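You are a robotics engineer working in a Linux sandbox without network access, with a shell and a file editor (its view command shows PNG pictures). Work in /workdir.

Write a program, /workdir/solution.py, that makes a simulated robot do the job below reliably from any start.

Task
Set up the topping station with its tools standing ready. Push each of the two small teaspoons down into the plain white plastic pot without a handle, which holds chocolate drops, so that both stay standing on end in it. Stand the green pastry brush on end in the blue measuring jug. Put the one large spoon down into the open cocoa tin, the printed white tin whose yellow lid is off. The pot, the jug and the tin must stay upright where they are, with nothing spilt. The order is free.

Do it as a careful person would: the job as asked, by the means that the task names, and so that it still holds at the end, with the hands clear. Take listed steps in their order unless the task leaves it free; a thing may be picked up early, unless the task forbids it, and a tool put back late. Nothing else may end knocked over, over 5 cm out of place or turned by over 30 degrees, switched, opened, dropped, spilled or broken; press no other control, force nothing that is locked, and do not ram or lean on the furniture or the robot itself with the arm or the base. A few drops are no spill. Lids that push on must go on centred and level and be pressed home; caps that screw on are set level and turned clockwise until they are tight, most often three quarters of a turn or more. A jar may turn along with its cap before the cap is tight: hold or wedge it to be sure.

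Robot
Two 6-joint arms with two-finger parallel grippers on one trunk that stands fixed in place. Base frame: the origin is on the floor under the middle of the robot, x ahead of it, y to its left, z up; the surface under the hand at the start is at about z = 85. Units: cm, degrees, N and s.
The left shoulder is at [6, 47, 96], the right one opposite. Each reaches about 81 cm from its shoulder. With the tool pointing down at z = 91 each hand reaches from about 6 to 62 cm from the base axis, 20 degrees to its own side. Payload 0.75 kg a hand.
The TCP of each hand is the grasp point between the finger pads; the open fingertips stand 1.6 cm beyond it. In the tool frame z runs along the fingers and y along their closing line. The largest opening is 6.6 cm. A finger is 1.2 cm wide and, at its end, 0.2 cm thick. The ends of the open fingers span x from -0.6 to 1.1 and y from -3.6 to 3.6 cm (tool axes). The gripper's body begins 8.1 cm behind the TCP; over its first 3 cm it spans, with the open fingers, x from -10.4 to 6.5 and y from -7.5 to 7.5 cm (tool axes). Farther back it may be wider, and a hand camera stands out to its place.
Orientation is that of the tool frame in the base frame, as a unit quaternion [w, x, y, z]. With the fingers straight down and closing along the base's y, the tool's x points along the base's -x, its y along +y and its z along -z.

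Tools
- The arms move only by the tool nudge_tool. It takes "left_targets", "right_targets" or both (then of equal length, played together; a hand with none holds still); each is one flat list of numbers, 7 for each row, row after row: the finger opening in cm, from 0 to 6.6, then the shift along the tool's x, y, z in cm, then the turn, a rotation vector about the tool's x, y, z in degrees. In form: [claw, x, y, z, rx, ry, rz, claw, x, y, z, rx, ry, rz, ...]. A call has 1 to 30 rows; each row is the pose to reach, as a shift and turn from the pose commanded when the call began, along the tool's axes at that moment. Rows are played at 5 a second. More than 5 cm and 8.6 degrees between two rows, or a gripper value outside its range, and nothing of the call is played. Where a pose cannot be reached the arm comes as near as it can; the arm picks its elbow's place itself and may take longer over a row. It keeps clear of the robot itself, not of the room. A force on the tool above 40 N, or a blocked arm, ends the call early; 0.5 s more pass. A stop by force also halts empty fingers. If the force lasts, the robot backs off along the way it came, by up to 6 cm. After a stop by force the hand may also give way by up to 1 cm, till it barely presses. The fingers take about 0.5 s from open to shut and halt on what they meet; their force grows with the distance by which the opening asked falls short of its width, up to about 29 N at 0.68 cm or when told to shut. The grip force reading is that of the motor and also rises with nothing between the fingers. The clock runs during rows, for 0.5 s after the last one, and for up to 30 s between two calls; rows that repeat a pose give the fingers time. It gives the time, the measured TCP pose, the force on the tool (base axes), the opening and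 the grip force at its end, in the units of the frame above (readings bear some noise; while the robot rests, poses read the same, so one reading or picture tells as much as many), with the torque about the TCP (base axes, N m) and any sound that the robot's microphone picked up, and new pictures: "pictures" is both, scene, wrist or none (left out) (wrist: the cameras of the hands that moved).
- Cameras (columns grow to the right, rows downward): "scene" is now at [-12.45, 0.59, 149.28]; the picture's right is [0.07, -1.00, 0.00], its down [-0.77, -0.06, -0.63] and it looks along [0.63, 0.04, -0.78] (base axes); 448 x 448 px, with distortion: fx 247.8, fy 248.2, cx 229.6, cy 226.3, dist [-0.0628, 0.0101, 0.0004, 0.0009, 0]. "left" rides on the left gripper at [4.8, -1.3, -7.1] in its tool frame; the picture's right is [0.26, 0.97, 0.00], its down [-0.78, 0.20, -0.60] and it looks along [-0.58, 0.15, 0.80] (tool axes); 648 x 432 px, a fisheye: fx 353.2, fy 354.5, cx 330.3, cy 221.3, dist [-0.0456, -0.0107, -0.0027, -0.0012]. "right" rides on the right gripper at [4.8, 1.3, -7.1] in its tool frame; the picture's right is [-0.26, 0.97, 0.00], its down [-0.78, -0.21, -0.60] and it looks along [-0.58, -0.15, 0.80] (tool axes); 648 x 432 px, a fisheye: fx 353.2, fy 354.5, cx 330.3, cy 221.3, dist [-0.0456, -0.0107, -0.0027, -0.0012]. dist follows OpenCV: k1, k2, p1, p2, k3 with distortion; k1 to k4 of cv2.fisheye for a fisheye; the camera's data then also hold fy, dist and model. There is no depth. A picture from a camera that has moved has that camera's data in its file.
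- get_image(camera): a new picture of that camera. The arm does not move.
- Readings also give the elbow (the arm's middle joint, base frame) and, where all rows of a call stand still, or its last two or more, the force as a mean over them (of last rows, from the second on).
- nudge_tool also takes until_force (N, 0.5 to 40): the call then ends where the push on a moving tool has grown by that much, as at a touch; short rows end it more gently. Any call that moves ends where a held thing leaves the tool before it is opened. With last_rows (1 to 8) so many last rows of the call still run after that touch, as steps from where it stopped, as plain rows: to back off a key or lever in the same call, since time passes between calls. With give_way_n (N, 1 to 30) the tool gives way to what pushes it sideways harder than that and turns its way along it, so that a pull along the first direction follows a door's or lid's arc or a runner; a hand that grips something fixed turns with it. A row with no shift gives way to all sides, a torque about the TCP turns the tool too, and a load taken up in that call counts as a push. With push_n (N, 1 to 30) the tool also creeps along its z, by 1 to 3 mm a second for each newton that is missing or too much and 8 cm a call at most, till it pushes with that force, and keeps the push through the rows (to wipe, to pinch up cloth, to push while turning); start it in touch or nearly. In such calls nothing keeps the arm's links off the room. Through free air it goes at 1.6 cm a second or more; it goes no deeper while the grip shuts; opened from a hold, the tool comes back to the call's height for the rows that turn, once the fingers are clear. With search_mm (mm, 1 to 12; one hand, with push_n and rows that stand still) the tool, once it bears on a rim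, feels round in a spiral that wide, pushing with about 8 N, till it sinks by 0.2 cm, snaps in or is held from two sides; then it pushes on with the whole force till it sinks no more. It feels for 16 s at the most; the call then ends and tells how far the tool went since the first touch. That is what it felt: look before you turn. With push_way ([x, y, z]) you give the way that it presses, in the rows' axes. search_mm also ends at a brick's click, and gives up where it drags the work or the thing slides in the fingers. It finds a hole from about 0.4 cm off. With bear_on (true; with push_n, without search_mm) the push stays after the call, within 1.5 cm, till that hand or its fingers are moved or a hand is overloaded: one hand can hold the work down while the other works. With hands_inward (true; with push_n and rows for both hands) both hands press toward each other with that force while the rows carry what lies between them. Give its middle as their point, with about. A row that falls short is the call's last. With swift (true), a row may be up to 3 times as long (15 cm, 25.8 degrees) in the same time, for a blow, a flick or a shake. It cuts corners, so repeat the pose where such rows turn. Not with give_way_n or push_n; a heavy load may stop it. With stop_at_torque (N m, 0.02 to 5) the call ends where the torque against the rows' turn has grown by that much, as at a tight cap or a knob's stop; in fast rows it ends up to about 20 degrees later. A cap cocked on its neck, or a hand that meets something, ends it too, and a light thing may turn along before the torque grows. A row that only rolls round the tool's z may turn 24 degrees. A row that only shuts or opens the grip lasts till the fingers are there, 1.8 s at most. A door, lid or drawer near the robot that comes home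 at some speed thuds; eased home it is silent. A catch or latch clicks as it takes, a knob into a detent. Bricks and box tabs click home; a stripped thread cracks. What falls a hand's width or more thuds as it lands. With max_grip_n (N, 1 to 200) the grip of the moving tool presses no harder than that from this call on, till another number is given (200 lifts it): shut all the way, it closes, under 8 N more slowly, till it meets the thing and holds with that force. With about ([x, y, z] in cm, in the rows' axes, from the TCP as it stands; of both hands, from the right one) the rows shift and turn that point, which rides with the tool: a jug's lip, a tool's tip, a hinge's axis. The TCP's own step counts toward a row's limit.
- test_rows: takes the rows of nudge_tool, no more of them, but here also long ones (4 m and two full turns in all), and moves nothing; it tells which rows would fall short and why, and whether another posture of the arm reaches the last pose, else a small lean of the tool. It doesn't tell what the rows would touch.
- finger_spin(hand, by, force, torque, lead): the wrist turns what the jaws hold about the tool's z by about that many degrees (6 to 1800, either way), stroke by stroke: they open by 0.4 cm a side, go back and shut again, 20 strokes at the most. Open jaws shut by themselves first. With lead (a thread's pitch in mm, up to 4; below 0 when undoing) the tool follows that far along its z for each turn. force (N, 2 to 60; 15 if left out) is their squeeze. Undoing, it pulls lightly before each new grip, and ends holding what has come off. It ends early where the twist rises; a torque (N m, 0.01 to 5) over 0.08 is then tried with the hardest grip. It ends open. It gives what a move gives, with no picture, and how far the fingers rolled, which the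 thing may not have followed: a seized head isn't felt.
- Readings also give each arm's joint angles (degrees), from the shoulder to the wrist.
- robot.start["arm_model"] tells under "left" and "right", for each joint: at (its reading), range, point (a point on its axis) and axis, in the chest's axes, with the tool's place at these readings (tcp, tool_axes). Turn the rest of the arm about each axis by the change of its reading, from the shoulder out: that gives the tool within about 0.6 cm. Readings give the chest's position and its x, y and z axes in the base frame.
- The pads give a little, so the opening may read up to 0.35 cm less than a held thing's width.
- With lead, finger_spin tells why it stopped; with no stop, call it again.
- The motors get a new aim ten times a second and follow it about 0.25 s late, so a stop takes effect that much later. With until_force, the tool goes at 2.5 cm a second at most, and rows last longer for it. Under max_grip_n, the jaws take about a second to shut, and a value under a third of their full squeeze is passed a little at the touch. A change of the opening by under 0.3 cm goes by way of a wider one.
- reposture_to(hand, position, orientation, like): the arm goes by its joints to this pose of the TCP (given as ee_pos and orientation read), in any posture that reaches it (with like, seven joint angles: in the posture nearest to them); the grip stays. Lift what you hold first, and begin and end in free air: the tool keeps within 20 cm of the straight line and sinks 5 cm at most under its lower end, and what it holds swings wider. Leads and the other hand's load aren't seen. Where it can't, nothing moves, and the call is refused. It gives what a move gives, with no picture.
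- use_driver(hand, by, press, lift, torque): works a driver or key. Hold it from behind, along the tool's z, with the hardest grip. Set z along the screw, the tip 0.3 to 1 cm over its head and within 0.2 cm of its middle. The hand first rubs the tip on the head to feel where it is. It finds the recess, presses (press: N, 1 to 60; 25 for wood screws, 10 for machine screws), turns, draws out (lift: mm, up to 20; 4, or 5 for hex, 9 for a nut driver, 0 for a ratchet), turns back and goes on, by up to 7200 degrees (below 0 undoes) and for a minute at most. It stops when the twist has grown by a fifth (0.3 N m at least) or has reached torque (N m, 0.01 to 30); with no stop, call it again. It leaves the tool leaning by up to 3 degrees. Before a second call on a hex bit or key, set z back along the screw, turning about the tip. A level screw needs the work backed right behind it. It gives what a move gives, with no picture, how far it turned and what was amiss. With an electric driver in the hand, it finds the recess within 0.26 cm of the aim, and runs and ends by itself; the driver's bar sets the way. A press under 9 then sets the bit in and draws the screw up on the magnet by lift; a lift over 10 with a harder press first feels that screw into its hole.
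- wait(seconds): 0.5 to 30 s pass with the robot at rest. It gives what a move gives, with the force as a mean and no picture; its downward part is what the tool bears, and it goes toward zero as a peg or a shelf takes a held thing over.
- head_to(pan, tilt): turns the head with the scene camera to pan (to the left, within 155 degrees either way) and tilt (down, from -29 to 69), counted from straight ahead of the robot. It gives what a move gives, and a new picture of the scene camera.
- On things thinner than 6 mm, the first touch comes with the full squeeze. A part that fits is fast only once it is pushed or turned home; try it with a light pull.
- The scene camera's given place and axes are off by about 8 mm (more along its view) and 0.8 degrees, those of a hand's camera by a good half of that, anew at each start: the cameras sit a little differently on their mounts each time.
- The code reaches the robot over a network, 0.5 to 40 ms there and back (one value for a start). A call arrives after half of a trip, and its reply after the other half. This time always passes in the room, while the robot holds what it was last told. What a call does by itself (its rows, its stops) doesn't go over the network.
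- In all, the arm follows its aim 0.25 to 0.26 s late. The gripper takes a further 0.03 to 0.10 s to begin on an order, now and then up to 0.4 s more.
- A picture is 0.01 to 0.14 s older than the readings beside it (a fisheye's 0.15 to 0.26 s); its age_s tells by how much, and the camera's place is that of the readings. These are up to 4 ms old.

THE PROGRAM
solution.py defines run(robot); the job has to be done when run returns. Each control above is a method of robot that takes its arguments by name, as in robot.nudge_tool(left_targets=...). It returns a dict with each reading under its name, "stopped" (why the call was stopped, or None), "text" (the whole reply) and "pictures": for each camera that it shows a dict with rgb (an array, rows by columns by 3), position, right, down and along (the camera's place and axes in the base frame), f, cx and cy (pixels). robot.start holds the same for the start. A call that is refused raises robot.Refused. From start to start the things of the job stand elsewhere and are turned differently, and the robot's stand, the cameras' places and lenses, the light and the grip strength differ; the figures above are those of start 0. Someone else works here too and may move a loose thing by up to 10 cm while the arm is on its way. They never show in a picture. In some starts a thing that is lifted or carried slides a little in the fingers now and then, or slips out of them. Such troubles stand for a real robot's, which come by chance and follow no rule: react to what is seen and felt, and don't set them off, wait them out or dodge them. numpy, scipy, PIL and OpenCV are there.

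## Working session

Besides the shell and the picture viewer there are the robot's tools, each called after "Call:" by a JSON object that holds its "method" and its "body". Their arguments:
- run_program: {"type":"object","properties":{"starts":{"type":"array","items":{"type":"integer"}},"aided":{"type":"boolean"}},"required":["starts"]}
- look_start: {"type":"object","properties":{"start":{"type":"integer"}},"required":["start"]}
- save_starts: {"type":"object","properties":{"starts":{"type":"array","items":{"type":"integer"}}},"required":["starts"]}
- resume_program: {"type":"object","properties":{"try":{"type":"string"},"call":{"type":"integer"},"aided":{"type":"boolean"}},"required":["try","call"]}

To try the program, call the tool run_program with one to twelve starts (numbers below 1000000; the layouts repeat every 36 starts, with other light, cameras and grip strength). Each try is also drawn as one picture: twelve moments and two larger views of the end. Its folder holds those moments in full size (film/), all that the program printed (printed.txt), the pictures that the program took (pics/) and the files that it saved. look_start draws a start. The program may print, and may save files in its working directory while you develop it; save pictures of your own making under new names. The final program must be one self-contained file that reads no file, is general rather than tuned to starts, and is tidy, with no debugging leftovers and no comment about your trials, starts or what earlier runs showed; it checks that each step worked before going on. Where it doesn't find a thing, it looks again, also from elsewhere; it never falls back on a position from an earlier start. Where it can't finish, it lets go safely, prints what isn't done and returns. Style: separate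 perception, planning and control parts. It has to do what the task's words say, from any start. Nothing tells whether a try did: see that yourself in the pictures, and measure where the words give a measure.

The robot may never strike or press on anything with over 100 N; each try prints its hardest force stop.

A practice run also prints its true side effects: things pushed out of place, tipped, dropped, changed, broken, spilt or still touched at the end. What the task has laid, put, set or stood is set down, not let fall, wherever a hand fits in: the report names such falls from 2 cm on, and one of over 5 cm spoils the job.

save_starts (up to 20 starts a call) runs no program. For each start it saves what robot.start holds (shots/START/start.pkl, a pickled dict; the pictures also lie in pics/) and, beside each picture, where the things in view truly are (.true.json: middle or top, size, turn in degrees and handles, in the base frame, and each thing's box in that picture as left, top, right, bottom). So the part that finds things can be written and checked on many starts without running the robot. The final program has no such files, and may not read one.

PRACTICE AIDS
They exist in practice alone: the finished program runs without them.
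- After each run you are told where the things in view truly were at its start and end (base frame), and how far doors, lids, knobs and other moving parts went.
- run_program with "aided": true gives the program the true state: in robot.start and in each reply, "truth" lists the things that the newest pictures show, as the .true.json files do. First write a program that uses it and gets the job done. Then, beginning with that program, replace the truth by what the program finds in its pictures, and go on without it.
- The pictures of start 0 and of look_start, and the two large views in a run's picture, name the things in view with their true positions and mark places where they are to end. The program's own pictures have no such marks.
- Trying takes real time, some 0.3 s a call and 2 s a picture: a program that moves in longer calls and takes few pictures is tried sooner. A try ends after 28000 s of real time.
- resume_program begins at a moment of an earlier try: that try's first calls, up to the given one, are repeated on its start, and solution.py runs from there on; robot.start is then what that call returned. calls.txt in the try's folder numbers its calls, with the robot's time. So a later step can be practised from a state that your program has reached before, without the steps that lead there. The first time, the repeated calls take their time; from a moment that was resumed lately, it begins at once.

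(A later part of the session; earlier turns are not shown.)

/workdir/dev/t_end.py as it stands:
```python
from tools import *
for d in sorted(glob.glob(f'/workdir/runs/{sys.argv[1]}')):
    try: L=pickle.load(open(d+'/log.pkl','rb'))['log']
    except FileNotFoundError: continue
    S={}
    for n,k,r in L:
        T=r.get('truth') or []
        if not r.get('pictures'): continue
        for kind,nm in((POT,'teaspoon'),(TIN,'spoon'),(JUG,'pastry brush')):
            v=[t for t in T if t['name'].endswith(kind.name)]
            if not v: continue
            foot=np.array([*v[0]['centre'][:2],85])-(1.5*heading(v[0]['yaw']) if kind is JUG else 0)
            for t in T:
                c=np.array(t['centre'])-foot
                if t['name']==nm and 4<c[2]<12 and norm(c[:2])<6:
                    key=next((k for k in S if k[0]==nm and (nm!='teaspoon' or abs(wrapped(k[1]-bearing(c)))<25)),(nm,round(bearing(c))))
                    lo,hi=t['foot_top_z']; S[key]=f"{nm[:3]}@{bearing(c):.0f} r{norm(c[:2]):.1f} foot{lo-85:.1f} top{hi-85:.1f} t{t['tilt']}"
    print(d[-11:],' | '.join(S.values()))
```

```bash
cd /workdir; (cd dev; python3 t_end.py '021*'); cat runs/021_start106/trace.txt | cut -c1-170 | head -230
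```

```text
21_start106 tea@112 r2.7 foot0.2 top13.3 t63 | spo@-8 r0.7 foot0.3 top19.5 t83
21_start114 tea@-174 r4.0 foot0.4 top14.3 t107 | tea@-127 r3.6 foot0.4 top13.6 t117 | pas@80 r4.3 foot0.3 top21.2 t81 | spo@-83 r0.8 foot0.3 top19.3 t79
021_start19 tea@86 r4.0 foot0.4 top13.9 t114 | tea@34 r3.7 foot0.1 top14.4 t83 | pas@49 r4.2 foot0.3 top21.2 t81 | spo@-172 r2.1 foot0.1 top19.5 t97
021_start25 tea@102 r3.4 foot0.3 top13.8 t114 | tea@-77 r3.5 foot0.1 top14.4 t85 | pas@-114 r4.4 foot0.3 top21.2 t98 | spo@-52 r1.6 foot0.2 top19.4 t81
021_start28 tea@-177 r3.3 foot0.0 top12.9 t122 | tea@152 r3.6 foot0.3 top14.1 t106 | pas@-127 r4.2 foot0.3 top21.2 t99 | spo@-39 r1.4 foot0.0 top19.2 t77
021_start29 tea@130 r3.4 foot0.2 top14.4 t80 | tea@-135 r3.8 foot0.1 top14.3 t104 | pas@47 r4.1 foot0.2 top20.9 t77 | spo@107 r1.4 foot0.6 top19.5 t99
[4]  vessels jug0.67[ 67.3 -10.5] tin0.64[71.5 28. ] pot0.45[67.  8.] shift [0. 0.]
[4]  scene t0.49(51,9,-70) t0.37(26,9,98) b0.36(31,-11,-154) s0.28(49,36,-128)
[4]  plan teaspoon left side 1 tilt 20 roll 0 hold 3.1 cost 2.8 
[6]    wrist t0.52(51,9,-69) s0.24(34,-8,23)
[6]  plan teaspoon left side 1 tilt 20 roll 0 hold 3.1 cost 2.8 
[8]    handle 0.69 [-0.  -0.3] 0 z85.0
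[11]    handle 0.78 [-0.  -0.1] -1 z85.0
[24]    handle 0.88 [ 0.1 -0.1] -0 z84.7
[27] TROUBLE ('the left arm was stopped: stopped in row 8 (left hand): the held thing left the tool; the commanded pose is now the measured one',)
[32]  vessels jug0.65[ 67.3 -10.5] tin0.62[71.5 28. ] pot0.47[67.  8.] shift [-0.3 -0. ]
[32]  scene t0.37(26,9,97) b0.36(31,-11,-153) s0.32(49,36,-128) t0.30(51,10,-74)
[32]  plan teaspoon left side 1 tilt 20 roll 0 hold 3.1 cost 4.1 
[34]    wrist t0.44(27,8,98) t0.24(24,-2,-86) t0.23(23,12,94)
[34]  plan teaspoon right side 1 tilt 24 roll 0 hold 5.0 cost 7.4 RELAY
[37]    wrist t0.47(25,6,94)
[37]  plan teaspoon left side -1 tilt 0 roll 0 hold 5.0 cost 7.0 RELAY
[40]    wrist t0.47(27,8,96)
[40]  plan teaspoon left side -1 tilt 0 roll 0 hold 5.0 cost 7.0 RELAY
[42]    handle 0.70 [0.  0.2] 1 z85.0 frozen
[46]    handle 0.61 [0.  0.1] -0 z85.0 frozen
[56]    handle 0.63 [0.  0.2] 1 z84.9 frozen
[59]   taken 0.63 hold 5.0
[77]  vessels jug0.65[ 67.3 -10.5] tin0.62[71.5 28. ] pot0.47[67.  8.] shift [-0.2 -0.9]
[77]  scene b0.35(30,-12,-152) s0.31(49,34,-124) t0.29(51,9,-73) s0.28(37,9,42)
[77]  plan teaspoon left side 1 tilt 20 roll 0 hold 3.1 cost 2.9 
[79]    wrist t0.55(51,11,-69) s0.23(33,-8,20) t0.21(40,9,26)
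[79]  plan teaspoon left side 1 tilt 20 roll 0 hold 3.1 cost 2.8 
[81]    handle 0.75 [-0.1 -0.3] 1 z85.0
[84]    handle 0.81 [ 0.3 -0.1] -1 z85.0
[95]    handle 0.86 [-0.  -0.2] 0 z84.8
[98]   taken 0.72 hold 3.2
[98]    stand cost 3.1
[100]    align 0.27
[100]    show d[0. 0. 0.] r[0. 0. 0.] gap 2.8
[104]    sure 0.31
[104]    side 0.43 off [ 0.7 -0.1  2.1] rot [-21.7 -20.8]
[104]    side 0.54 off [ 1.3 -0.2  1.5] rot [-14.2 -13.6]
[104]    dist 0.26 off [-0.1 -0.5  0. ] rot [ 4.4 -1.4]
[104]    dist 0.38 off [-0.3 -1.1  0.6] rot [ 1.  -0.3]
[104]    belief2 [ 0.3 -1.6 25.3] tilt 110 ERR [ 0.6 -0.8  1.7] true tilt 107
[107]    sure 0.36
[107]    side 0.52 off [-0.7  0.1 -0.9] rot [-2.9 -3. ]
[107]    side 0.46 off [-1.4  0.2  0.2] rot [-11.  -11.2]
[107]    dist 0.32 off [ 0.   0.2 -0.4] rot [ 2.7 -0.5]
[107]    dist 0.28 off [ 0.5  2.7 -2. ] rot [ 2.  -0.4]
[107]    belief2 [-2.   1.1 21.6] tilt 102 ERR [ 0.2 -0.4  0.3] true tilt 95
[110]    sure 0.32
[110]    side 0.45 off [ 0.1 -0.   0.2] rot [0.2 0.2]
[110]    side 0.43 off [-0.1  0.   1.1] rot [-1.2 -1.5]
[110]    dist 0.42 off [-0.  -0.2 -0.2] rot [ 3.  -0.6]
[110]    dist 0.32 off [ 0.1  0.3 -0.7] rot [ 5.9 -1.1]
[110]    belief2 [-1.6  0.4 22.8] tilt 102 ERR [ 0.3 -0.3  0.6] true tilt 92
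[128]    lowered [ 0.  -0.1  1. ] open 0.12 error [ 0.3 -1.2  0.9]
[131]    standing 0.29 lean 28 placed [-3.3  0.5  8.3] true (array([-2. ,  2.4,  7.2]), 73)
[135]  vessels jug0.64[ 67.3 -10.5] tin0.62[71.5 28. ] pot0.40[67.1  8. ] shift [-0.6 -0.3]
[135]  scene b0.37(31,-11,-152) s0.31(49,35,-128) s0.28(37,10,41)
[137]  scene t0.40(38,10,41) s0.38(48,35,-126)
[138]  plan teaspoon left side -1 tilt 36 roll 0 hold 3.1 cost 4.5 
[140]    wrist t0.58(39,10,42) s0.25(48,34,-121)
[140]  plan teaspoon left side -1 tilt 36 roll 0 hold 3.1 cost 4.6 
[142]    handle 0.67 [-0.1  0.3] -2 z85.0
[146]    handle 0.68 [-0.   0.1] 0 z85.0
[156]    handle 0.53 [-0.5 -0.1] 0 z85.3
[165]    handle 0.54 [-0.  0.] -0 z85.3
[168]   taken 0.75 hold 3.0
[168]    stand cost 4.0
[170]    align 0.23
[170] TROUBLE ('the pot is not seen from the side',)
[174]  vessels jug0.66[ 67.3 -10.4] tin0.58[71.7 28. ] pot0.43[68.2  8.1] shift [-0.4 -0.4]
[174]  scene b0.40(30,-12,-152) s0.34(49,36,-128) s0.15(30,-9,20)
[174]    stand cost 5.2
[176]    align 0.16
[176] TROUBLE ('the pot is not seen from the side',)
[180]  vessels jug0.66[ 67.4 -10.4] tin0.57[71.7 28. ] pot0.41[68.3  8.1] shift [-0.4 -0.4]
[180]  scene b0.38(30,-12,-154) s0.31(49,36,-128) s0.17(30,-9,18)
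[180]    stand cost 5.4
[182]    align 0.15
[182] TROUBLE ('the pot is not seen from the side',)
[186]  vessels jug0.67[ 67.4 -10.4] tin0.60[71.7 28. ] pot0.41[68.3  8.2] shift [-0.4 -0.4]
[186]  scene b0.38(30,-12,-152) s0.33(49,36,-127) s0.18(30,-9,20)
[186] TROUBLE ('the vessels do not stand still',)
[214]  vessels jug0.65[ 67.4 -10.4] tin0.58[71.7 27.9] pot0.42[68.1  8.2] shift [-0.4 -0.4]
[214]  scene b0.40(30,-12,-152) s0.35(49,36,-128) t0.34(31,31,-80)
[214]  plan brush right side 1 tilt 5 roll 0 hold 3.4 cost 1.0 
[216]    wrist b0.66(30,-14,-156)
[216]  plan brush right side 1 tilt 5 roll 0 hold 3.4 cost 1.0 
[218]    handle 0.75 [-1.  -0.8] -1 z85.0
[222]    handle 0.75 [-0.1 -0.2] 0 z85.0
[233]    handle 0.73 [-0.1 -0.1] 0 z85.0
[236]   taken 2.25 hold 3.4
[236]    stand cost 0.9
[238]    align 0.49
[238]    show d[0. 0. 0.] r[0. 0. 0.] gap 6.4
[239] TROUBLE ('the right arm was stopped: stopped in row 12 (right hand): the held thing left the tool; the commanded pose is now the measured one',)
[244]  vessels jug0.67[ 67.4 -10.4] tin0.62[71.7 28.1] pot0.45[68.1  8.2] shift [-0.4 -0.5]
[244]  scene b0.37(63,15,-126) t0.34(31,30,-80) s0.32(49,35,-128)
[244] TROUBLE ('no hand gets at it',)
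[245]  vessels jug0.66[ 67.4 -10.4] tin0.61[71.7 28.1] pot0.45[68.   8.2] shift [-0.4 -0.5]
[245]  scene s0.35(49,35,-128) b0.35(63,15,-127) t0.34(31,30,-80)
[245]  plan spoon left side 1 tilt 14 roll 0 hold 5.6 cost 0.1 
[247]    wrist t0.62(31,31,-76) s0.54(48,35,-125) t0.20(65,49,-85)
[247]  plan spoon left side 1 tilt 14 roll 0 hold 5.6 cost 0.1 
[249]    handle 0.80 [0.4 0. ] -0 z85.0
[252]    handle 0.83 [0.  0.1] -0 z85.0
[263]    handle 0.84 [0.1 0. ] 0 z84.8
[266]   taken 0.96 hold 5.6
[266]    stand cost 0.3
[268]    align 0.63
[268]    show d[0. 0. 0.] r[0. 0. 0.] gap 3.2
[272]    side 0.54 off [ 1.2 -0.7 -0.4] rot [-5.2 -7.5]
[272]    dist 0.45 off [ 0.8  1.  -0.5] rot [ 0.1 -0.1]
[272]    belief2 [ 2.8 -0.3 25.8] tilt 101 ERR [ 0.2 -0.3 -0.8] true tilt 102
[277]    side 0.52 off [ 0.1 -0.   0.1] rot [0.2 0.2]
[277]    dist 0.48 off [-0.1 -0.1 -0.1] rot [ 1.3 -0.8]
[277]    belief2 [ 0.3  0.4 27.1] tilt 94 ERR [ 0.4 -0.1 -0.7] true tilt 95
[299]    lowered [ 0.3  0.  -0.6] open 0.99 error [ 2.   0.2 -0.8]
[302]    standing 0.19 lean 4 placed [ 0.1 -0.1  9.3] true (array([ 0.7, -0.1,  9.9]), 83)
[306]  vessels jug0.67[ 67.4 -10.4] tin0.59[71.6 27.9] pot0.44[68.1  8.2] shift [-0.8 -0.7]
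[306]  scene t0.36(31,30,-80) b0.34(62,15,-127)
[306]  plan teaspoon left side 1 tilt 20 roll 0 hold 3.1 cost 11.7 
[308]    wrist t0.50(31,31,-78) s0.15(23,30,87)
[308]  plan teaspoon left side 1 tilt 20 roll 0 hold 3.1 cost 11.7 
[310]    handle 0.81 [ 0.4 -0.1] 0 z85.0
[313]    handle 0.84 [ 0.2 -0.1] -1 z85.0
[324]    handle 0.84 [-0.2 -0.1] 1 z84.7
[327]   taken 0.72 hold 3.4
[327]    stand cost 13.3
[329]    align 0.20
[329] TROUBLE ('the pot is not seen from the side',)
[333]  vessels jug0.67[ 67.3 -10.4] tin0.59[71.6 27.9] pot0.45[67.9  8.2] shift [-0.9 -0.6]
[333]  scene b0.34(62,15,-127)
[333]    stand cost 13.2
[335]    align 0.24
[335] TROUBLE ('the pot is not seen from the side',)
[339]  vessels jug0.68[ 67.4 -10.4] tin0.58[71.7 28.1] pot0.45[68.   8.1] shift [-0.9 -0.6]
[339]  scene b0.35(62,15,-126)
[339]    stand cost 13.2
[341]    align 0.19
[341] TROUBLE ('the pot is not seen from the side',)
[345]  vessels jug0.66[ 67.4 -10.4] tin0.60[71.7 28.1] pot0.45[68.   8.1] shift [-0.9 -0.6]
[345]  scene b0.33(62,15,-126)
[345] TROUBLE ('the vessels do not stand still',)
[373]  vessels jug0.66[ 67.4 -10.4] tin0.59[71.7 27.9] pot0.45[68.1  8.2] shift [-0.9 -0.6]
[373]  scene b0.37(62,15,-127) t0.35(31,30,-79)
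[373]  plan teaspoon left side 1 tilt 36 roll 0 hold 3.1 cost 12.4 
[375]    wrist t0.48(30,31,-78)
[375]  plan teaspoon left side 1 tilt 36 roll 0 hold 3.1 cost 12.4 
[377]    handle 0.74 [ 0.2 -0.3] -2 z85.0
[380]    handle 0.81 [ 0.1 -0.1] 0 z85.0
[391]    handle 0.74 [ 0.2 -0.1] -0 z84.7
[394]   taken 0.75 hold 2.9
[394]    stand cost 11.1
[396]    align 0.16
[396] TROUBLE ('the pot is not seen from the side',)
[400]  vessels jug0.67[ 67.2 -10.4] tin0.60[71.6 28.1] pot0.42[68.   8.1] shift [-0.9 -0.6]
[400]  scene b0.37(62,15,-126)
[400]    stand cost 11.0
[402]    align 0.19
[402] TROUBLE ('the pot is not seen from the side',)
[406]  vessels jug0.67[ 67.4 -10.4] tin0.59[71.5 28. ] pot0.46[68.   8.1] shift [-0.9 -0.6]
[406]  scene b0.33(62,15,-127)
[406]    stand cost 11.1
[408]    align 0.16
[408] TROUBLE ('the pot is not seen from the side',)
[412]  vessels jug0.67[ 67.4 -10.4] tin0.58[71.5 27.9] pot0.46[68.   8.1] shift [-0.9 -0.6]
[412]  scene b0.36(62,15,-127)
[412] TROUBLE ('the vessels do not stand still',)
[440]  vessels jug0.66[ 67.4 -10.4] tin0.59[71.5 28. ] pot0.45[68.   8.1] shift [-0.9 -0.6]
[440]  scene t0.37(31,30,-76) b0.36(62,15,-127)
[440] TROUBLE ('no hand gets at it',)
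[441]  vessels jug0.66[ 67.4 -10.4] tin0.58[71.7 28. ] pot0.42[68.   8.3] shift [-0.9 -0.6]
[441]  scene t0.36(31,30,-76) b0.35(62,15,-126)
[443]  scene b0.38(61,15,-126)
[445]  scene b0.31(63,15,-128)
[447]  scene b0.33(62,15,-125)
[449]    wrist 
[452]    wrist 
[455]    wrist 
[458]    wrist 
[461]    wrist b0.33(64,14,-129)
[465]    wrist 
[469]    wrist b0.26(66,20,38)
[472]    wrist 
[474] TROUBLE ('it or its vessel is not found',)
[475]  vessels jug0.68[ 67.5 -10.5] tin0.58[71.5 28.2] pot0.44[68.   8.1] shift [-0.9 -0.6]
[475]  scene b0.36(62,15,-126) t0.35(31,30,-77)
[475]  plan teaspoon left side -1 tilt 28 roll 0 hold 3.1 cost 13.0 
[477]    wrist t0.53(31,31,-78)
[477]  plan teaspoon left side -1 tilt 28 roll 0 hold 3.1 cost 13.0 
[479]    handle 0.72 [ 0.  -0.6] 0 z85.0
[482]    handle 0.60 [ 0.3 -0.1] -0 z85.0
[493]    handle 0.57 [0.5 0.1] -1 z84.8
[496]   taken 0.78 hold 2.8
[496]    stand cost 11.5
[498]    align 0.15
[498] TROUBLE ('the pot is not seen from the side',)
[502]  vessels jug0.68[ 67.5 -10.5] tin0.59[71.5 28.1] pot0.43[68.   8.1] shift [-0.9 -0.6]
[502]  scene b0.38(62,15,-125)
[502]    stand cost 11.5
[504]    align 0.20
[504] TROUBLE ('the pot is not seen from the side',)
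[508]  vessels jug0.66[ 67.5 -10.5] tin0.59[71.4 28.1] pot0.41[68.   8.1] shift [-0.9 -0.6]
[508]  scene b0.36(62,15,-125)
[508]    stand cost 11.5
[510]    align 0.17
[510] TROUBLE ('the pot is not seen from the side',)
[514]  vessels jug0.67[ 67.5 -10.5] tin0.59[71.5 28.1] pot0.41[68.   8.1] shift [-0.9 -0.6]
[514]  scene b0.38(62,15,-125)
[514] TROUBLE ('the vessels do not stand still',)
[543]  vessels jug0.67[ 67.5 -10.5] tin0.59[71.4 28.1] pot0.40[68.  8.] shift [-0.9 -0.6]
[543]  scene b0.39(62,15,-126) t0.33(31,31,-78)
[543]  plan teaspoon left side 1 tilt 20 roll 0 hold 3.1 cost 11.6 
[545]    wrist t0.55(31,31,-77)
[545]  plan teaspoon left side 1 tilt 20 roll 0 hold 3.1 cost 11.6 
[547]    handle 0.84 [ 0.6 -0.1] -1 z85.0
[550]    handle 0.84 [ 0.2 -0.1] -1 z85.0
[560]    handle 0.87 [-0. -0.] -0 z84.8
[563]   taken 0.75 hold 3.3
[563]    stand cost 10.8
[565]    align 0.19
[565] TROUBLE ('the pot is not seen from the side',)
[569]  vessels jug0.66[ 67.5 -10.5] tin0.60[71.4 28.1] pot0.42[68.   8.1] shift [-1.  -0.6]
[569]  scene b0.38(62,15,-125)
[569]    stand cost 10.8
[571]    align 0.25
[571] TROUBLE ('the pot is not seen from the side',)
[575]  vessels jug0.68[ 67.5 -10.5] tin0.60[71.4 28.1] pot0.42[68.   8.1] shift [-1.  -0.6]
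[575]  scene b0.35(62,15,-126)
[575]    stand cost 10.8
[577]    align 0.24
```

View /workdir/runs/021_start106/film.png

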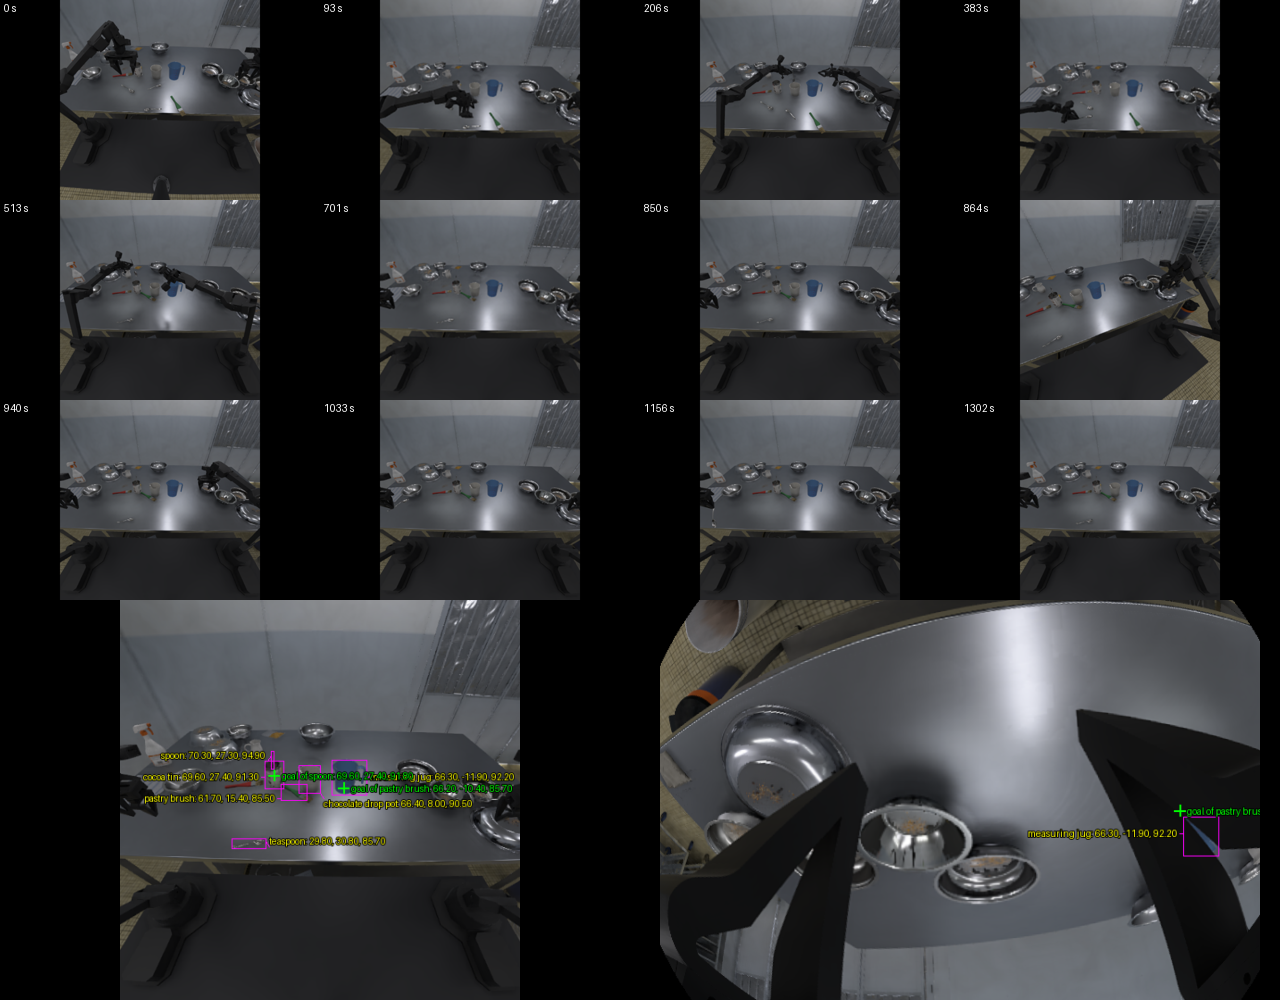

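```bash
cd /workdir; cat runs/021_start25/trace.txt | cut -c1-170
```

```text
[4]  vessels jug0.70[58.1 -5. ] tin0.63[50.2 22. ] pot0.41[69.1 15.3] shift [0. 0.]
[4]  scene t0.43(29,15,19) t0.42(44,10,47) s0.36(38,39,-122) b0.30(39,-17,-88)
[4]  plan teaspoon left side 1 tilt 20 roll 0 hold 3.1 cost 3.3 
[6]    wrist s0.31(28,14,-177) s0.27(44,6,-156) s0.16(25,22,87) t0.16(23,11,98)
[6] TROUBLE ('it is not where it seemed to be',)
[8]  vessels jug0.69[58.1 -5. ] tin0.62[50.2 22. ] pot0.43[70.3 15.2] shift [0. 0.]
[8]  scene t0.44(29,15,20) t0.39(44,10,46) s0.37(38,39,-122) b0.29(39,-17,-89)
[8]  plan teaspoon left side 1 tilt 20 roll 0 hold 3.1 cost 5.0 
[10]    wrist t0.56(45,8,42) t0.32(33,15,-162)
[10]  plan teaspoon left side 1 tilt 20 roll 0 hold 3.1 cost 6.8 
[12]    handle 0.79 [-0.6  0.8] -0 z85.0
[16]    handle 0.72 [-0.2 -0. ] -1 z85.0
[25]    handle 0.84 [ 0.2 -0. ] -1 z85.4
[28]   taken 0.73 hold 2.9
[28]    stand cost 2.6
[30]    align 0.45
[30]    show d[0. 0. 0.] r[0. 0. 0.] gap 4.1
[34]    side 0.41 off [ 1.8 -0.8  1.2] rot [0.5 0.5]
[34]    dist 0.25 off [ 0.3  0.6 -0.3] rot [ 1.3 -0.7]
[34]    belief2 [ 2.8  1.9 23.2] tilt 97 ERR [0.6 0.5 0.2] true tilt 97
[37]    side 0.33 off [-0.1  0.   0.6] rot [0.9 1. ]
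[37]    dist 0.15 off [-1.  -2.2  0.8] rot [ 0.5 -0.2]
[37]    belief1 [ 0.3  1.6 23.4] tilt 98 ERR [0.3 0.5 0.7] true tilt 99
[58]    lowered [-0.1  0.   1.1] open 0.73 error [ 2.1 -0.2  1.5]
[61]    standing 0.16 lean 16 placed [0.4 3.2 8.4] true (array([0. , 3.4, 7.5]), 110)
[65]  vessels jug0.69[58.1 -5. ] tin0.65[50.3 22. ] pot0.43[70.  15.2] shift [-0.6 -1.4]
[65]  scene t0.41(29,13,20) s0.34(37,37,-122) b0.30(39,-18,-89) s0.16(71,20,-160)
[65]  plan teaspoon left side 1 tilt 28 roll 0 hold 3.1 cost 5.3 
[67]    wrist t0.44(30,13,11) t0.18(25,22,85) t0.16(23,5,-92)
[67]  plan teaspoon left side 1 tilt 28 roll 0 hold 3.1 cost 5.9 
[69]    handle 0.64 [-0.9  0.5] -0 z85.0
[72]    handle 0.68 [-0.6 -0.1] -1 z85.0
[80]    handle 0.80 [ 0.1 -0.1] 1 z85.5
[83]   taken 0.75 hold 3.0
[83]    stand cost 6.0
[85]    align 0.65
[85]    show d[-6.6  6.1  3. ] r[  4.7   8.9 -23.9] gap 3.0
[89]    side 0.55 off [-0.  -0.  -0.5] rot [2.5 3.8]
[89]    dist 0.43 off [ 0.  -0.5  0.7] rot [-6.2 -0.1]
[89]    belief2 [-6.7  3.4 26.1] tilt 85 ERR [-0.3  0.5 -0.1] true tilt 84
[92]    side 0.52 off [ 0.5 -0.1 -1.3] rot [0.4 1.3]
[92]    dist 0.11 off [-0.1 -0.5 -0.1] rot [ 3.7 -0.8]
[92]    belief1 [-0.2 -1.7 21.6] tilt 93 ERR [-0.2 -0.2 -0.5] true tilt 92
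[95]    side 0.47 off [-0.   0.   0.4] rot [0.3 0.6]
[95]    dist 0.19 off [0.  0.2 0.1] rot [-1.7  0.4]
[95]    belief1 [-0.2 -1.7 23.3] tilt 89 ERR [-0.2  0.2 -0.2] true tilt 89
[118]    lowered [ 0.2 -0.3 -0.2] open 0.75 error [ 0.5 -0.6 -0.8]
[121]    standing 0.26 lean 17 placed [ 0.1 -3.4  7.2] true (array([ 0.9, -3.4,  7.3]), 85)
[125]  vessels jug0.70[58.1 -5. ] tin0.64[50.3 22. ] pot0.38[70.5 15.8] shift [-0.5 -1.3]
[125]  scene s0.36(38,37,-122) b0.30(39,-18,-88) t0.17(67,10,169)
[125]  plan brush right side 1 tilt -4 roll 0 hold 3.4 cost 4.6 
[127]    wrist b0.55(39,-17,-84)
[127]  plan brush right side 1 tilt 5 roll 0 hold 3.4 cost 3.5 
[129]    handle 0.67 [0.3 1.3] -1 z85.0
[133]    handle 0.72 [0.1 0.1] 1 z85.0
[143]    handle 0.64 [-0.   0.1] -1 z85.3
[146]   taken 2.21 hold 3.6
[146]    stand cost 0.8
[148]    align 0.53
[148]    show d[0. 0. 0.] r[0. 0. 0.] gap 6.9
[152]    side 0.58 off [-0.1 -0.1 -1.6] rot [-3.   2.3]
[152]    dist 0.69 off [ 0.1 -0.1  0.2] rot [3.3 1.5]
[152]    belief2 [-1.7 -1.9 28.5] tilt 96 ERR [-0.3  0.6 -0.9] true tilt 97
[155]    side 0.57 off [-0.1 -0.1  0.5] rot [ 0.3 -0.2]
[155]    dist 0.72 off [ 0.1 -0.2 -0. ] rot [0.8 0.4]
[155]    belief2 [-1.1 -2.2 30.2] tilt 98 ERR [-0.4  0.3 -0.3] true tilt 98
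[181]    lowered [ 0.1 -0.2 -0.1] open 2.21 error [-0.1 -0.5 -0.9]
[184]    standing 0.76 lean 8 placed [-2.  -3.6 10.7] true (array([-1.8, -4. , 10.7]), 98)
[188]  vessels jug0.66[58.1 -5. ] tin0.64[50.3 22. ] pot0.39[70.5 15.8] shift [-0.4 -1. ]
[188]  scene s0.34(38,38,-122) t0.19(30,-58,-145)
[188]  plan spoon left side 1 tilt 14 roll 0 hold 5.6 cost 0.1 
[190]    wrist s0.54(39,40,-123) t0.16(25,31,79)
[190]  plan spoon left side 1 tilt 14 roll 0 hold 5.6 cost 0.1 
[192]    handle 0.31 [2.4 0.8] -3 z85.0
[195]    handle 0.17 [-0.   1.8] -3 z85.0
[195] TROUBLE ('the spoon is no longer under the hand',)
[199]  vessels jug0.66[58.1 -5. ] tin0.63[50.3 22. ] pot0.40[70.5 15.8] shift [-0.3 -0.9]
[199]  scene s0.34(36,29,-119) t0.17(31,-58,-146)
[199]  plan spoon left side -1 tilt 23 roll 0 hold 5.6 cost 0.2 
[201]    wrist s0.49(36,31,-127) t0.17(25,30,-83)
[201]  plan spoon left side -1 tilt 23 roll 0 hold 5.6 cost 0.2 
[203]    handle 0.43 [ 0.2 -0.4] 1 z85.0
[206]    handle 0.41 [ 0.9 -0.1] -2 z85.0
[218]    handle 0.52 [-0.   0.6] -0 z84.5 frozen
[221]   taken 0.99 hold 5.8
[221]    stand cost 0.0
[224]    align 0.68
[224]    show d[0. 0. 0.] r[0. 0. 0.] gap 5.1
[228]    side 0.53 off [0.6 0.  0.7] rot [-2.3  3.2]
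[228]    dist 0.54 off [ 0.  -0.1  0.3] rot [-2.  -0.1]
[228]    belief2 [ 0.3 -0.6 27.8] tilt 97 ERR [-0.1 -0.4 -0.4] true tilt 101
[231]    side 0.58 off [ 0.   0.  -0.1] rot [-0.   0.1]
[231]    dist 0.55 off [-0.   0.4 -0.1] rot [-1.4 -0. ]
[231]    belief2 [ 0.4  0.1 26.7] tilt 95 ERR [-0.1 -0.  -0.5] true tilt 97
[253]    lowered [ 0.5  0.  -0.2] open 0.99 error [0.6 0.3 0.8]
[256]    standing 0.29 lean 7 placed [0.7 0.1 9.6] true (array([ 1. , -1.3,  9.8]), 81)
[261]  vessels jug0.65[58.1 -5. ] tin0.63[50.3 22. ] pot0.39[70.5 15.8] shift [-0.4 -0.7]
[261]  scene t0.30(70,23,-162) t0.17(30,-58,-143) t0.16(47,17,159)
[261] TROUBLE ('no hand gets at it',)
[262]  vessels jug0.65[58.1 -5. ] tin0.63[50.3 22. ] pot0.41[70.5 15.8] shift [-0.4 -0.7]
[262]  scene t0.37(72,24,-172) t0.18(31,-58,-147)
[262] TROUBLE ('no hand gets at it',)
[263]  vessels jug0.66[58.1 -5. ] tin0.62[50.2 22. ] pot0.41[70.5 15.8] shift [-0.4 -0.7]
[263]  scene t0.40(72,24,-171) t0.18(30,-58,-145)
[263]  plan teaspoon right side 1 tilt 0 roll 0 hold 5.0 cost 12.6 RELAY
[265]    wrist t0.31(31,-73,141) t0.24(28,-61,-109) t0.24(47,-57,138) t0.22(23,-74,89) t0.22(34,-66,80) t0.17(44,-59,165)
[265]  plan teaspoon right side 1 tilt 0 roll 0 hold 5.0 cost 12.9 RELAY
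[267]    wrist t0.33(45,-76,-155) t0.28(31,-73,135) t0.25(47,-89,104) t0.21(34,-62,-111)
[267]  plan teaspoon right side 1 tilt 0 roll 0 hold 5.0 cost 12.9 RELAY
[269]    handle 0.50 [3.1 0.9] -3 z85.0
[271] TROUBLE ('the right arm was stopped: stopped in row 5 (right hand): the force on the tool passed its limit at 41 N (the readings are from after the stop); the comma
[274]  vessels jug0.65[58. -5.] tin0.64[50.3 22. ] pot0.36[70.5 16. ] shift [-0.4 -0.7]
[274]  scene t0.41(72,25,-172) t0.18(46,17,164) t0.17(30,-59,-140) t0.16(68,10,177)
[274] TROUBLE ('no hand gets at it',)
[275]  vessels jug0.66[58.1 -5. ] tin0.63[50.2 22. ] pot0.40[70.5 15.6] shift [-0.4 -0.7]
[275]  scene t0.37(72,25,-172) t0.16(46,17,149)
[277]  scene t0.32(72,23,-171)
[278] TROUBLE ('no hand gets at it',)
[279]  vessels jug0.62[58.1 -5. ] tin0.64[50.2 22. ] pot0.44[70.5 15.7] shift [-0.4 -0.7]
[279]  scene t0.33(70,24,-167) t0.17(31,-57,-147)
[281]  scene t0.43(70,22,-171)
[283]  scene 
[285]  scene t0.32(70,24,-163) t0.21(26,-64,73)
[287]    wrist t0.22(25,7,-101) t0.20(23,-12,-105) t0.17(27,31,-100)
[289]  plan teaspoon left side 1 tilt 12 roll 0 hold 3.1 cost 8.3 
[291]    wrist t0.16(21,3,83) t0.15(24,2,-90)
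[291] TROUBLE ('it is not where it seemed to be',)
[293]  vessels jug0.63[58.1 -4.9] tin0.64[50.3 22. ] pot0.44[70.6 15.9] shift [-0.4 -0.7]
[293]  scene t0.28(70,24,-162)
[295]  scene t0.27(72,23,-175) t0.26(69,10,-174)
[296] TROUBLE ('no hand gets at it',)
[297]  vessels jug0.65[58.1 -5. ] tin0.63[50.1 22. ] pot0.46[70.6 15.8] shift [-0.4 -0.7]
[297]  scene t0.47(70,24,-167)
[299]  scene t0.26(73,22,-174)
[301]  scene t0.43(72,26,-167)
[303]  scene t0.16(32,-57,-156)
[305]    wrist t0.27(25,10,-100) t0.25(27,43,91) t0.19(20,29,-99) t0.17(26,27,-100) t0.15(24,-7,-87)
[307]  plan teaspoon left side 1 tilt 20 roll 0 hold 3.1 cost 7.8 
[309]    wrist t0.15(23,27,90)
[309] TROUBLE ('it is not where it seemed to be',)
```

```bash
cd /workdir; for s in 28 114; do echo == $s; grep -v "handle 0.[5-9]" runs/021_start$s/trace.txt | cut -c1-150; done
```

```text
== 28
[4]  vessels jug0.56[ 61.6 -14.9] tin0.55[49.5 24.3] pot0.47[69.   8.6] shift [0. 0.]
[4]  scene t0.60(28,1,99) b0.50(33,-16,135) t0.47(43,6,91) s0.46(33,24,-156) s0.19(32,-18,138)
[4]  plan teaspoon right side 1 tilt 0 roll 0 hold 5.0 cost 8.7 RELAY
[6]    wrist t0.61(26,2,97) t0.36(41,6,85) t0.18(22,8,85)
[6]  plan teaspoon right side 1 tilt 0 roll 0 hold 5.0 cost 8.6 RELAY
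[23]   taken 0.6 hold 4.9
[40]  vessels jug0.58[ 61.6 -14.9] tin0.55[49.6 24.2] pot0.47[69.1  8.6] shift [-1.   0.4]
[40]  scene t0.58(38,-10,-42) b0.48(32,-16,135) t0.48(42,7,91) s0.46(32,25,-158) s0.20(31,-17,136)
[40]  plan teaspoon left side 1 tilt 28 roll 0 hold 3.1 cost 4.6 
[43]    wrist t0.52(38,-9,-45) s0.17(34,-14,125)
[43]  plan teaspoon left side 1 tilt 28 roll 0 hold 3.1 cost 4.6 
[62]   taken 0.71 hold 2.9
[62]    stand cost 3.9
[65]    align 0.69
[65]    show d[-6.3  6.3  7. ] r[  5.1   8.7 -23.9] gap 3.2
[69]    side 0.77 off [ 0.3 -0.  -0.3] rot [0.4 0.6]
[69]    dist 0.28 off [ 0.   0.4 -0.1] rot [ 1.4 -0.1]
[69]    belief2 [-6.7  6.3 29. ] tilt 90 ERR [ 0.8  0.2 -0.6] true tilt 94
[72]    side 0.63 off [-1.   0.3  0.2] rot [-1.2 -3.4]
[72]    dist 0.09 off [0.1 0.4 0. ] rot [-2.4  0.8]
[72]    belief1 [-2.1 -0.8 23.3] tilt 103 ERR [ 0.2  0.9 -0.5] true tilt 102
[94]    lowered [ 0.  -0.4  0.7] open 0.71 error [-0.7  0.7 -0.3]
[97]    standing 0.47 lean 21 placed [-3.6 -0.9  8. ] true (array([-3.9, -0.5,  7.2]), 114)
[102]  vessels jug0.58[ 61.6 -14.9] tin0.55[49.5 24.3] pot0.46[68.   8.4] shift [-0.7  0.1]
[102]  scene s0.50(32,24,-156) b0.50(32,-16,136) t0.49(42,6,91) s0.16(31,-18,137)
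[102]  plan teaspoon left side -1 tilt -12 roll 0 hold 5.0 cost 9.3 RELAY
[104]    wrist t0.52(42,6,84) s0.41(34,25,-161)
[104]  plan teaspoon left side 1 tilt -24 roll 0 hold 5.0 cost 9.3 RELAY
[109]    handle 0.10 [-0.6  2.1] -4 z85.0
[109] TROUBLE ('the teaspoon is no longer under the hand',)
[113]  vessels jug0.60[ 61.6 -14.9] tin0.56[49.5 24.3] pot0.47[68.7  8.1] shift [-0.7  0.1]
[113]  scene t0.50(36,3,94) s0.49(32,24,-156) b0.48(32,-16,136) s0.19(31,-18,136)
[113]  plan teaspoon right side 1 tilt 24 roll 0 hold 5.0 cost 9.7 RELAY
[115]    wrist t0.52(36,4,90) s0.22(32,-14,129)
[115]  plan teaspoon right side 1 tilt 24 roll 0 hold 5.0 cost 9.6 RELAY
[131]   taken 0.63 hold 4.4
[152]  vessels jug0.58[ 61.6 -14.9] tin0.56[49.5 24.3] pot0.47[68.7  8.2] shift [-0.6  0.1]
[152]  scene b0.49(32,-16,137) s0.48(32,24,-156) t0.45(39,-9,-34) s0.18(31,-18,136)
[152]  plan teaspoon left side 1 tilt 36 roll 0 hold 3.1 cost 5.2 
[155]    wrist t0.41(39,-8,-35)
[155]  plan teaspoon left side 1 tilt 36 roll 0 hold 3.1 cost 5.2 
[173]   taken 0.73 hold 2.9
[173]    stand cost 4.3
[176]    align 0.65
[176]    show d[0. 0. 0.] r[0. 0. 0.] gap 4.0
[181]    side 0.51 off [-0.3  0.1  0.1] rot [-1.9 -2.3]
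[181]    dist 0.26 off [ 0.2  0.5 -0.1] rot [-2.5  0.9]
[181]    belief2 [-0.5  1.9 23. ] tilt 106 ERR [-0.1  0.1 -0.2] true tilt 103
[184]    side 0.55 off [-0.1  0.   0.1] rot [-0.6 -1. ]
[184]    dist 0.25 off [ 0.3  0.9 -0.2] rot [-2.4  0.8]
[184]    belief2 [-0.5  2.4 22.8] tilt 104 ERR [ 0.2  0.9 -0.4] true tilt 101
[187]    side 0.60 off [-0.2  0.1 -0.1] rot [-0.2 -0.5]
[187]    dist 0.28 off [-0.1 -0.3  0.1] rot [-0.3  0.1]
[187]    belief2 [-1.3  1.2 22.9] tilt 103 ERR [ 0.1  0.7 -0.4] true tilt 100
[190]    side 0.58 off [ 0.  -0.   0.2] rot [-0.3 -0.6]
[190]    dist 0.26 off [ 0.1  0.3 -0.1] rot [-0.5  0.2]
[190]    belief2 [-1.4  1.2 22.8] tilt 104 ERR [ 0.1  0.9 -0.4] true tilt 101
[210]    lowered [ 0.3 -0.1 -0.3] open 0.73 error [-0.1  1.7 -0. ]
[213]    standing 0.25 lean 19 placed [-2.8  2.2  7. ] true (array([-3.2,  1.7,  7.2]), 106)
[218]  vessels jug0.60[ 61.6 -14.9] tin0.55[49.5 24.2] pot0.44[68.7  8.3] shift [-0.6 -0.1]
[218]  scene b0.48(32,-16,136) s0.44(32,24,-157) s0.18(31,-18,137)
[218]  plan brush right side 1 tilt -4 roll 0 hold 3.4 cost 0.9 
[220]    wrist b0.72(31,-15,133)
[220]  plan brush right side 1 tilt -4 roll 0 hold 3.4 cost 0.9 
[237]   taken 2.21 hold 3.5
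[237]    stand cost 0.8
[239]    align 0.59
[239]    show d[0. 0. 0.] r[0. 0. 0.] gap 7.2
[243]    side 0.56 off [ 0.   0.  -0.9] rot [ 0.6 -0.5]
[243]    dist 0.54 off [-0.5  2.5  0.6] rot [-3.9 -0.8]
[243]    belief2 [-1.4  0.3 29.4] tilt 95 ERR [-0.2  0.1  0.2] true tilt 92
[247]    side 0.60 off [ 0.2  0.  -0.5] rot [-1.  1.]
[247]    dist 0.64 off [-0.1  0.5  0.1] rot [-0.7 -0.1]
[247]    belief2 [-1.  -1.6 29.3] tilt 96 ERR [-0.1  0.2 -0.1] true tilt 95
[276]    lowered [-0.  -0.1 -0.6] open 2.2 error [-0.3  3.  -0.8]
[279]    standing 0.75 lean 10 placed [-2.1 -3.4 10.2] true (array([-2.5, -3.4, 10.7]), 99)
[283]  vessels jug0.54[ 61.6 -14.9] tin0.56[49.5 24.2] pot0.47[68.7  8.3] shift [-0.6 -0.3]
[283]  scene s0.47(32,24,-156)
[283]  plan spoon left side -1 tilt 0 roll 0 hold 9.0 cost 4.2 RELAY
[285]    wrist s0.44(32,25,-160)
[285]  plan spoon left side -1 tilt 0 roll 0 hold 9.0 cost 4.2 RELAY
[287]    handle 0.45 [-0.   0.6] 0 z85.0 frozen
[290]    handle 0.42 [-0. -0.] 0 z85.0 frozen
[302]   taken 0.41 hold 9.0
[319]  vessels jug0.58[ 61.6 -14.9] tin0.55[49.5 24.2] pot0.48[68.7  8.3] shift [-0.6 -0.3]
[319]  scene s0.36(34,10,-94)
[319]  plan spoon left side 1 tilt 14 roll 0 hold 5.6 cost 0.1 
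[321]    wrist s0.48(34,11,-100)
[321]  plan spoon left side 1 tilt 14 roll 0 hold 5.6 cost 0.2 
[338]   taken 0.9 hold 5.8
[338]    stand cost 0.0
[340]    align 0.57
[340]    show d[0. 0. 0.] r[0. 0. 0.] gap 4.8
[344]    side 0.67 off [-0.2  0.1 -0.5] rot [7.  4.9]
[344]    dist 0.50 off [-0.  -0.2  0.3] rot [-8.2  2.5]
[344]    belief2 [-0.1 -1.3 26.7] tilt 84 ERR [ 0.1 -0.2  0.2] true tilt 88
[347]    side 0.66 off [-0.   0.  -0.4] rot [0. 0.]
[347]    dist 0.54 off [0.2 0.6 0. ] rot [-3.5  1.2]
[347]    belief2 [ 1.1 -0.6 26.4] tilt 90 ERR [ 0.2  0.1 -0.3] true tilt 90
[368]    lowered [ 0.3 -0.1 -0. ] open 0.88 error [-0.   0.5 -0.5]
[371]    standing 0.52 lean 14 placed [1.4 0.1 9.8] true (array([ 1.1, -0.9,  9.6]), 77)
[375]  vessels jug0.58[ 61.6 -14.9] tin0.58[49.5 24.3] pot0.49[68.7  8.3] shift [-0.6 -0.3]
[375]  scene 
== 114
[4]  vessels jug0.41[ 46.3 -27.3] tin0.55[44.7 20.9] pot0.54[63.5 -3.6] shift [0. 0.]
[4]  scene t0.55(38,-9,175) t0.44(37,10,8) b0.39(26,-26,-97) s0.36(35,26,-90)
[4]  plan teaspoon right side 1 tilt -24 roll 0 hold 5.0 cost 9.1 RELAY
[6]    wrist t0.50(41,-9,176) t0.33(35,9,-163) t0.25(24,-20,92)
[6]  plan teaspoon right side -1 tilt -12 roll 0 hold 7.4 cost 11.0 RELAY
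[24]   taken 0.51 hold 7.5
[43]  vessels jug0.42[ 46.4 -27.2] tin0.56[44.7 20.9] pot0.54[63.6 -3.6] shift [ 2.3 -0.5]
[43]  scene t0.62(30,-4,96) t0.43(39,10,8) b0.39(28,-27,-97) s0.37(38,26,-90)
[43]  plan teaspoon right side 1 tilt 28 roll 0 hold 3.1 cost 4.9 
[45]    wrist t0.42(30,-5,99) t0.17(24,-6,-93)
[45]  plan teaspoon right side 1 tilt 20 roll 0 hold 3.1 cost 5.0 
[65]   taken 0.73 hold 3.3
[65]    stand cost 5.5
[67]    align 0.66
[67]    show d[-6.4 -6.3  0. ] r[-6.2 19.  -0. ] gap 0.9
[70]    side 0.65 off [-0.8 -0.  -0.6] rot [ 0.8 -2.5]
[70]    dist 0.35 off [ 0.  -0.3  0. ] rot [0.9 0. ]
[70]    belief2 [-6.1 -4.6 21.8] tilt 82 ERR [-0.6  0.3 -0.5] true tilt 81
[73]    side 0.46 off [ 0.5  0.1 -0.7] rot [ 0.4 -1.2]
[73]    dist -0.00 off [ 0.  -0.2 -0. ] rot [-0.6 -0.1]
[73]    belief1 [-1.2  0.2 22. ] tilt 103 ERR [-0.2  0.5 -1. ] true tilt 101
[93]    lowered [-0.2  0.1 -0.3] open 0.73 error [-0.4 -0.3 -1.3]
[96]    standing 0.10 lean 13 placed [-3.7  0.6  7. ] true (array([-4. , -0.4,  7.4]), 108)
[100]  vessels jug0.41[ 46.3 -27.3] tin0.55[44.7 20.9] pot0.55[63.4 -3.5] shift [ 2.  -0.4]
[100]  scene t0.44(39,10,8) b0.40(28,-26,-97) s0.33(37,26,-93) s0.17(31,9,-10)
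[100]  plan teaspoon right side 1 tilt 36 roll 0 hold 3.1 cost 9.3 
[102]    wrist t0.52(39,10,8) s0.39(37,25,-89)
[102]  plan teaspoon left side 1 tilt 24 roll 0 hold 5.0 cost 9.9 RELAY
[105]    wrist t0.62(38,11,4) s0.62(38,27,-91)
[105]  plan teaspoon left side 1 tilt 24 roll 0 hold 5.0 cost 9.9 RELAY
[123]   taken 0.61 hold 5.4
[141]  vessels jug0.42[ 46.3 -27.3] tin0.57[44.7 20.9] pot0.55[63.4 -3.5] shift [ 1.9 -0.3]
[141]  scene t0.48(38,-0,3) b0.39(28,-26,-97) s0.36(37,26,-90)
[141]  plan teaspoon right side -1 tilt 36 roll 0 hold 3.1 cost 5.3 
[143]    wrist t0.63(39,-0,3) s0.16(24,-4,-91)
[143]  plan teaspoon right side -1 tilt 36 roll 0 hold 3.1 cost 5.4 
[170]   taken 0.77 hold 2.8
[170]    stand cost 4.2
[172]    align 0.66
[172]    show d[-7.3 -3.3  0. ] r[-4.1  9.1  0. ] gap 2.5
[176]    side 0.59 off [-0.6 -0.   0.1] rot [-0.3  1. ]
[176]    dist 0.46 off [ 0.  -0.1 -0. ] rot [0.6 0. ]
[176]    belief2 [-7.2 -4.6 23.2] tilt 88 ERR [-0.5  0.1 -0.2] true tilt 87
[179]    side 0.42 off [ 0.4  0.1 -0.2] rot [-0.9  2.6]
[179]    dist 0.31 off [-0.   0.1  0. ] rot [-1.  -0.2]
[179]    belief2 [-0.1 -1.8 22.6] tilt 96 ERR [-0.3  0.2 -0.6] true tilt 98
[199]    lowered [ 0.3 -0.1  0.1] open 0.77 error [-0.2 -0.  -0.1]
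[202]    standing 0.33 lean 26 placed [-0.5 -3.4  7.4] true (array([-4. , -0.4,  7.4]), 107)
[207]  vessels jug0.40[ 46.3 -27.3] tin0.57[44.7 20.9] pot0.55[63.4 -3.6] shift [ 2.1 -0.2]
[207]  scene b0.40(28,-26,-97) s0.37(37,26,-90)
[207]  plan brush right side -1 tilt 23 roll 0 hold 3.4 cost 0.2 
[209]    wrist b0.59(29,-27,-96)
[209]  plan brush right side -1 tilt 23 roll 0 hold 3.4 cost 0.5 
[224]    handle 0.46 [-0.2 -0.1] -0 z85.2
[227]   taken 2.36 hold 3.6
[227]    stand cost 0.0
[229]    align 0.62
[229]    show d[0. 0. 0.] r[0. 0. 0.] gap 8.7
[232]    side 0.77 off [ 0.8 -0.   1.5] rot [-1.4  4.7]
[232]    dist 0.60 off [-0.  -0.3  0.2] rot [ 3.9 -0.1]
[232]    belief2 [ 0.5  2.  31.4] tilt 84 ERR [ 0.1  0.1 -0.2] true tilt 83
[237]    side 0.77 off [-0.3  0.   0.5] rot [ 0.8 -2.9]
[237]    dist 0.53 off [-0.  -0.1 -0. ] rot [-0.6  0. ]
[237]    belief2 [ 0.3  2.2 30.3] tilt 83 ERR [ 0.2 -0.1  0.2] true tilt 82
[261]    lowered [-0.   0.4  0.4] open 2.36 error [ 0.5 -0.4  2.1]
[264]    standing 0.75 lean 8 placed [ 0.4  4.5 11.2] true (array([ 0.7,  4.2, 10.7]), 81)
[268]  vessels jug0.39[ 46.4 -27.2] tin0.55[44.7 20.9] pot0.57[63.3 -3.5] shift [ 2.  -0.3]
[268]  scene s0.35(37,26,-92)
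[268]  plan spoon left side 1 tilt 14 roll 0 hold 5.6 cost 0.1 
[270]    wrist s0.47(37,26,-92) t0.28(23,20,-88) s0.26(25,42,-90)
[270]  plan spoon left side 1 tilt 14 roll 0 hold 5.6 cost 0.1 
[288]   taken 0.95 hold 5.5
[288]    stand cost 0.0
[290]    align 0.59
[290]    show d[0. 0. 0.] r[0. 0. 0.] gap 5.0
[294]    side 0.56 off [ 0.   0.  -0.5] rot [-1.1  1.2]
[294]    dist 0.56 off [ 0.  -0.6  0.5] rot [-1.9 -0.1]
[294]    belief2 [-0.1 -1.1 26.6] tilt 95 ERR [-0.4 -0.4 -0.5] true tilt 94
[315]    lowered [-0.2 -0.9 -0.3] open 0.97 error [ 0.1 -0.5 -0.1]
[318]    standing 0.35 lean 3 placed [-0.2 -0.8  9.6] true (array([ 0.1, -0.8,  9.8]), 80)
[322]  vessels jug0.38[ 46.3 -27.3] tin0.54[44.8 21. ] pot0.55[63.4 -3.5] shift [ 2.  -0.3]
[322]  scene 
```

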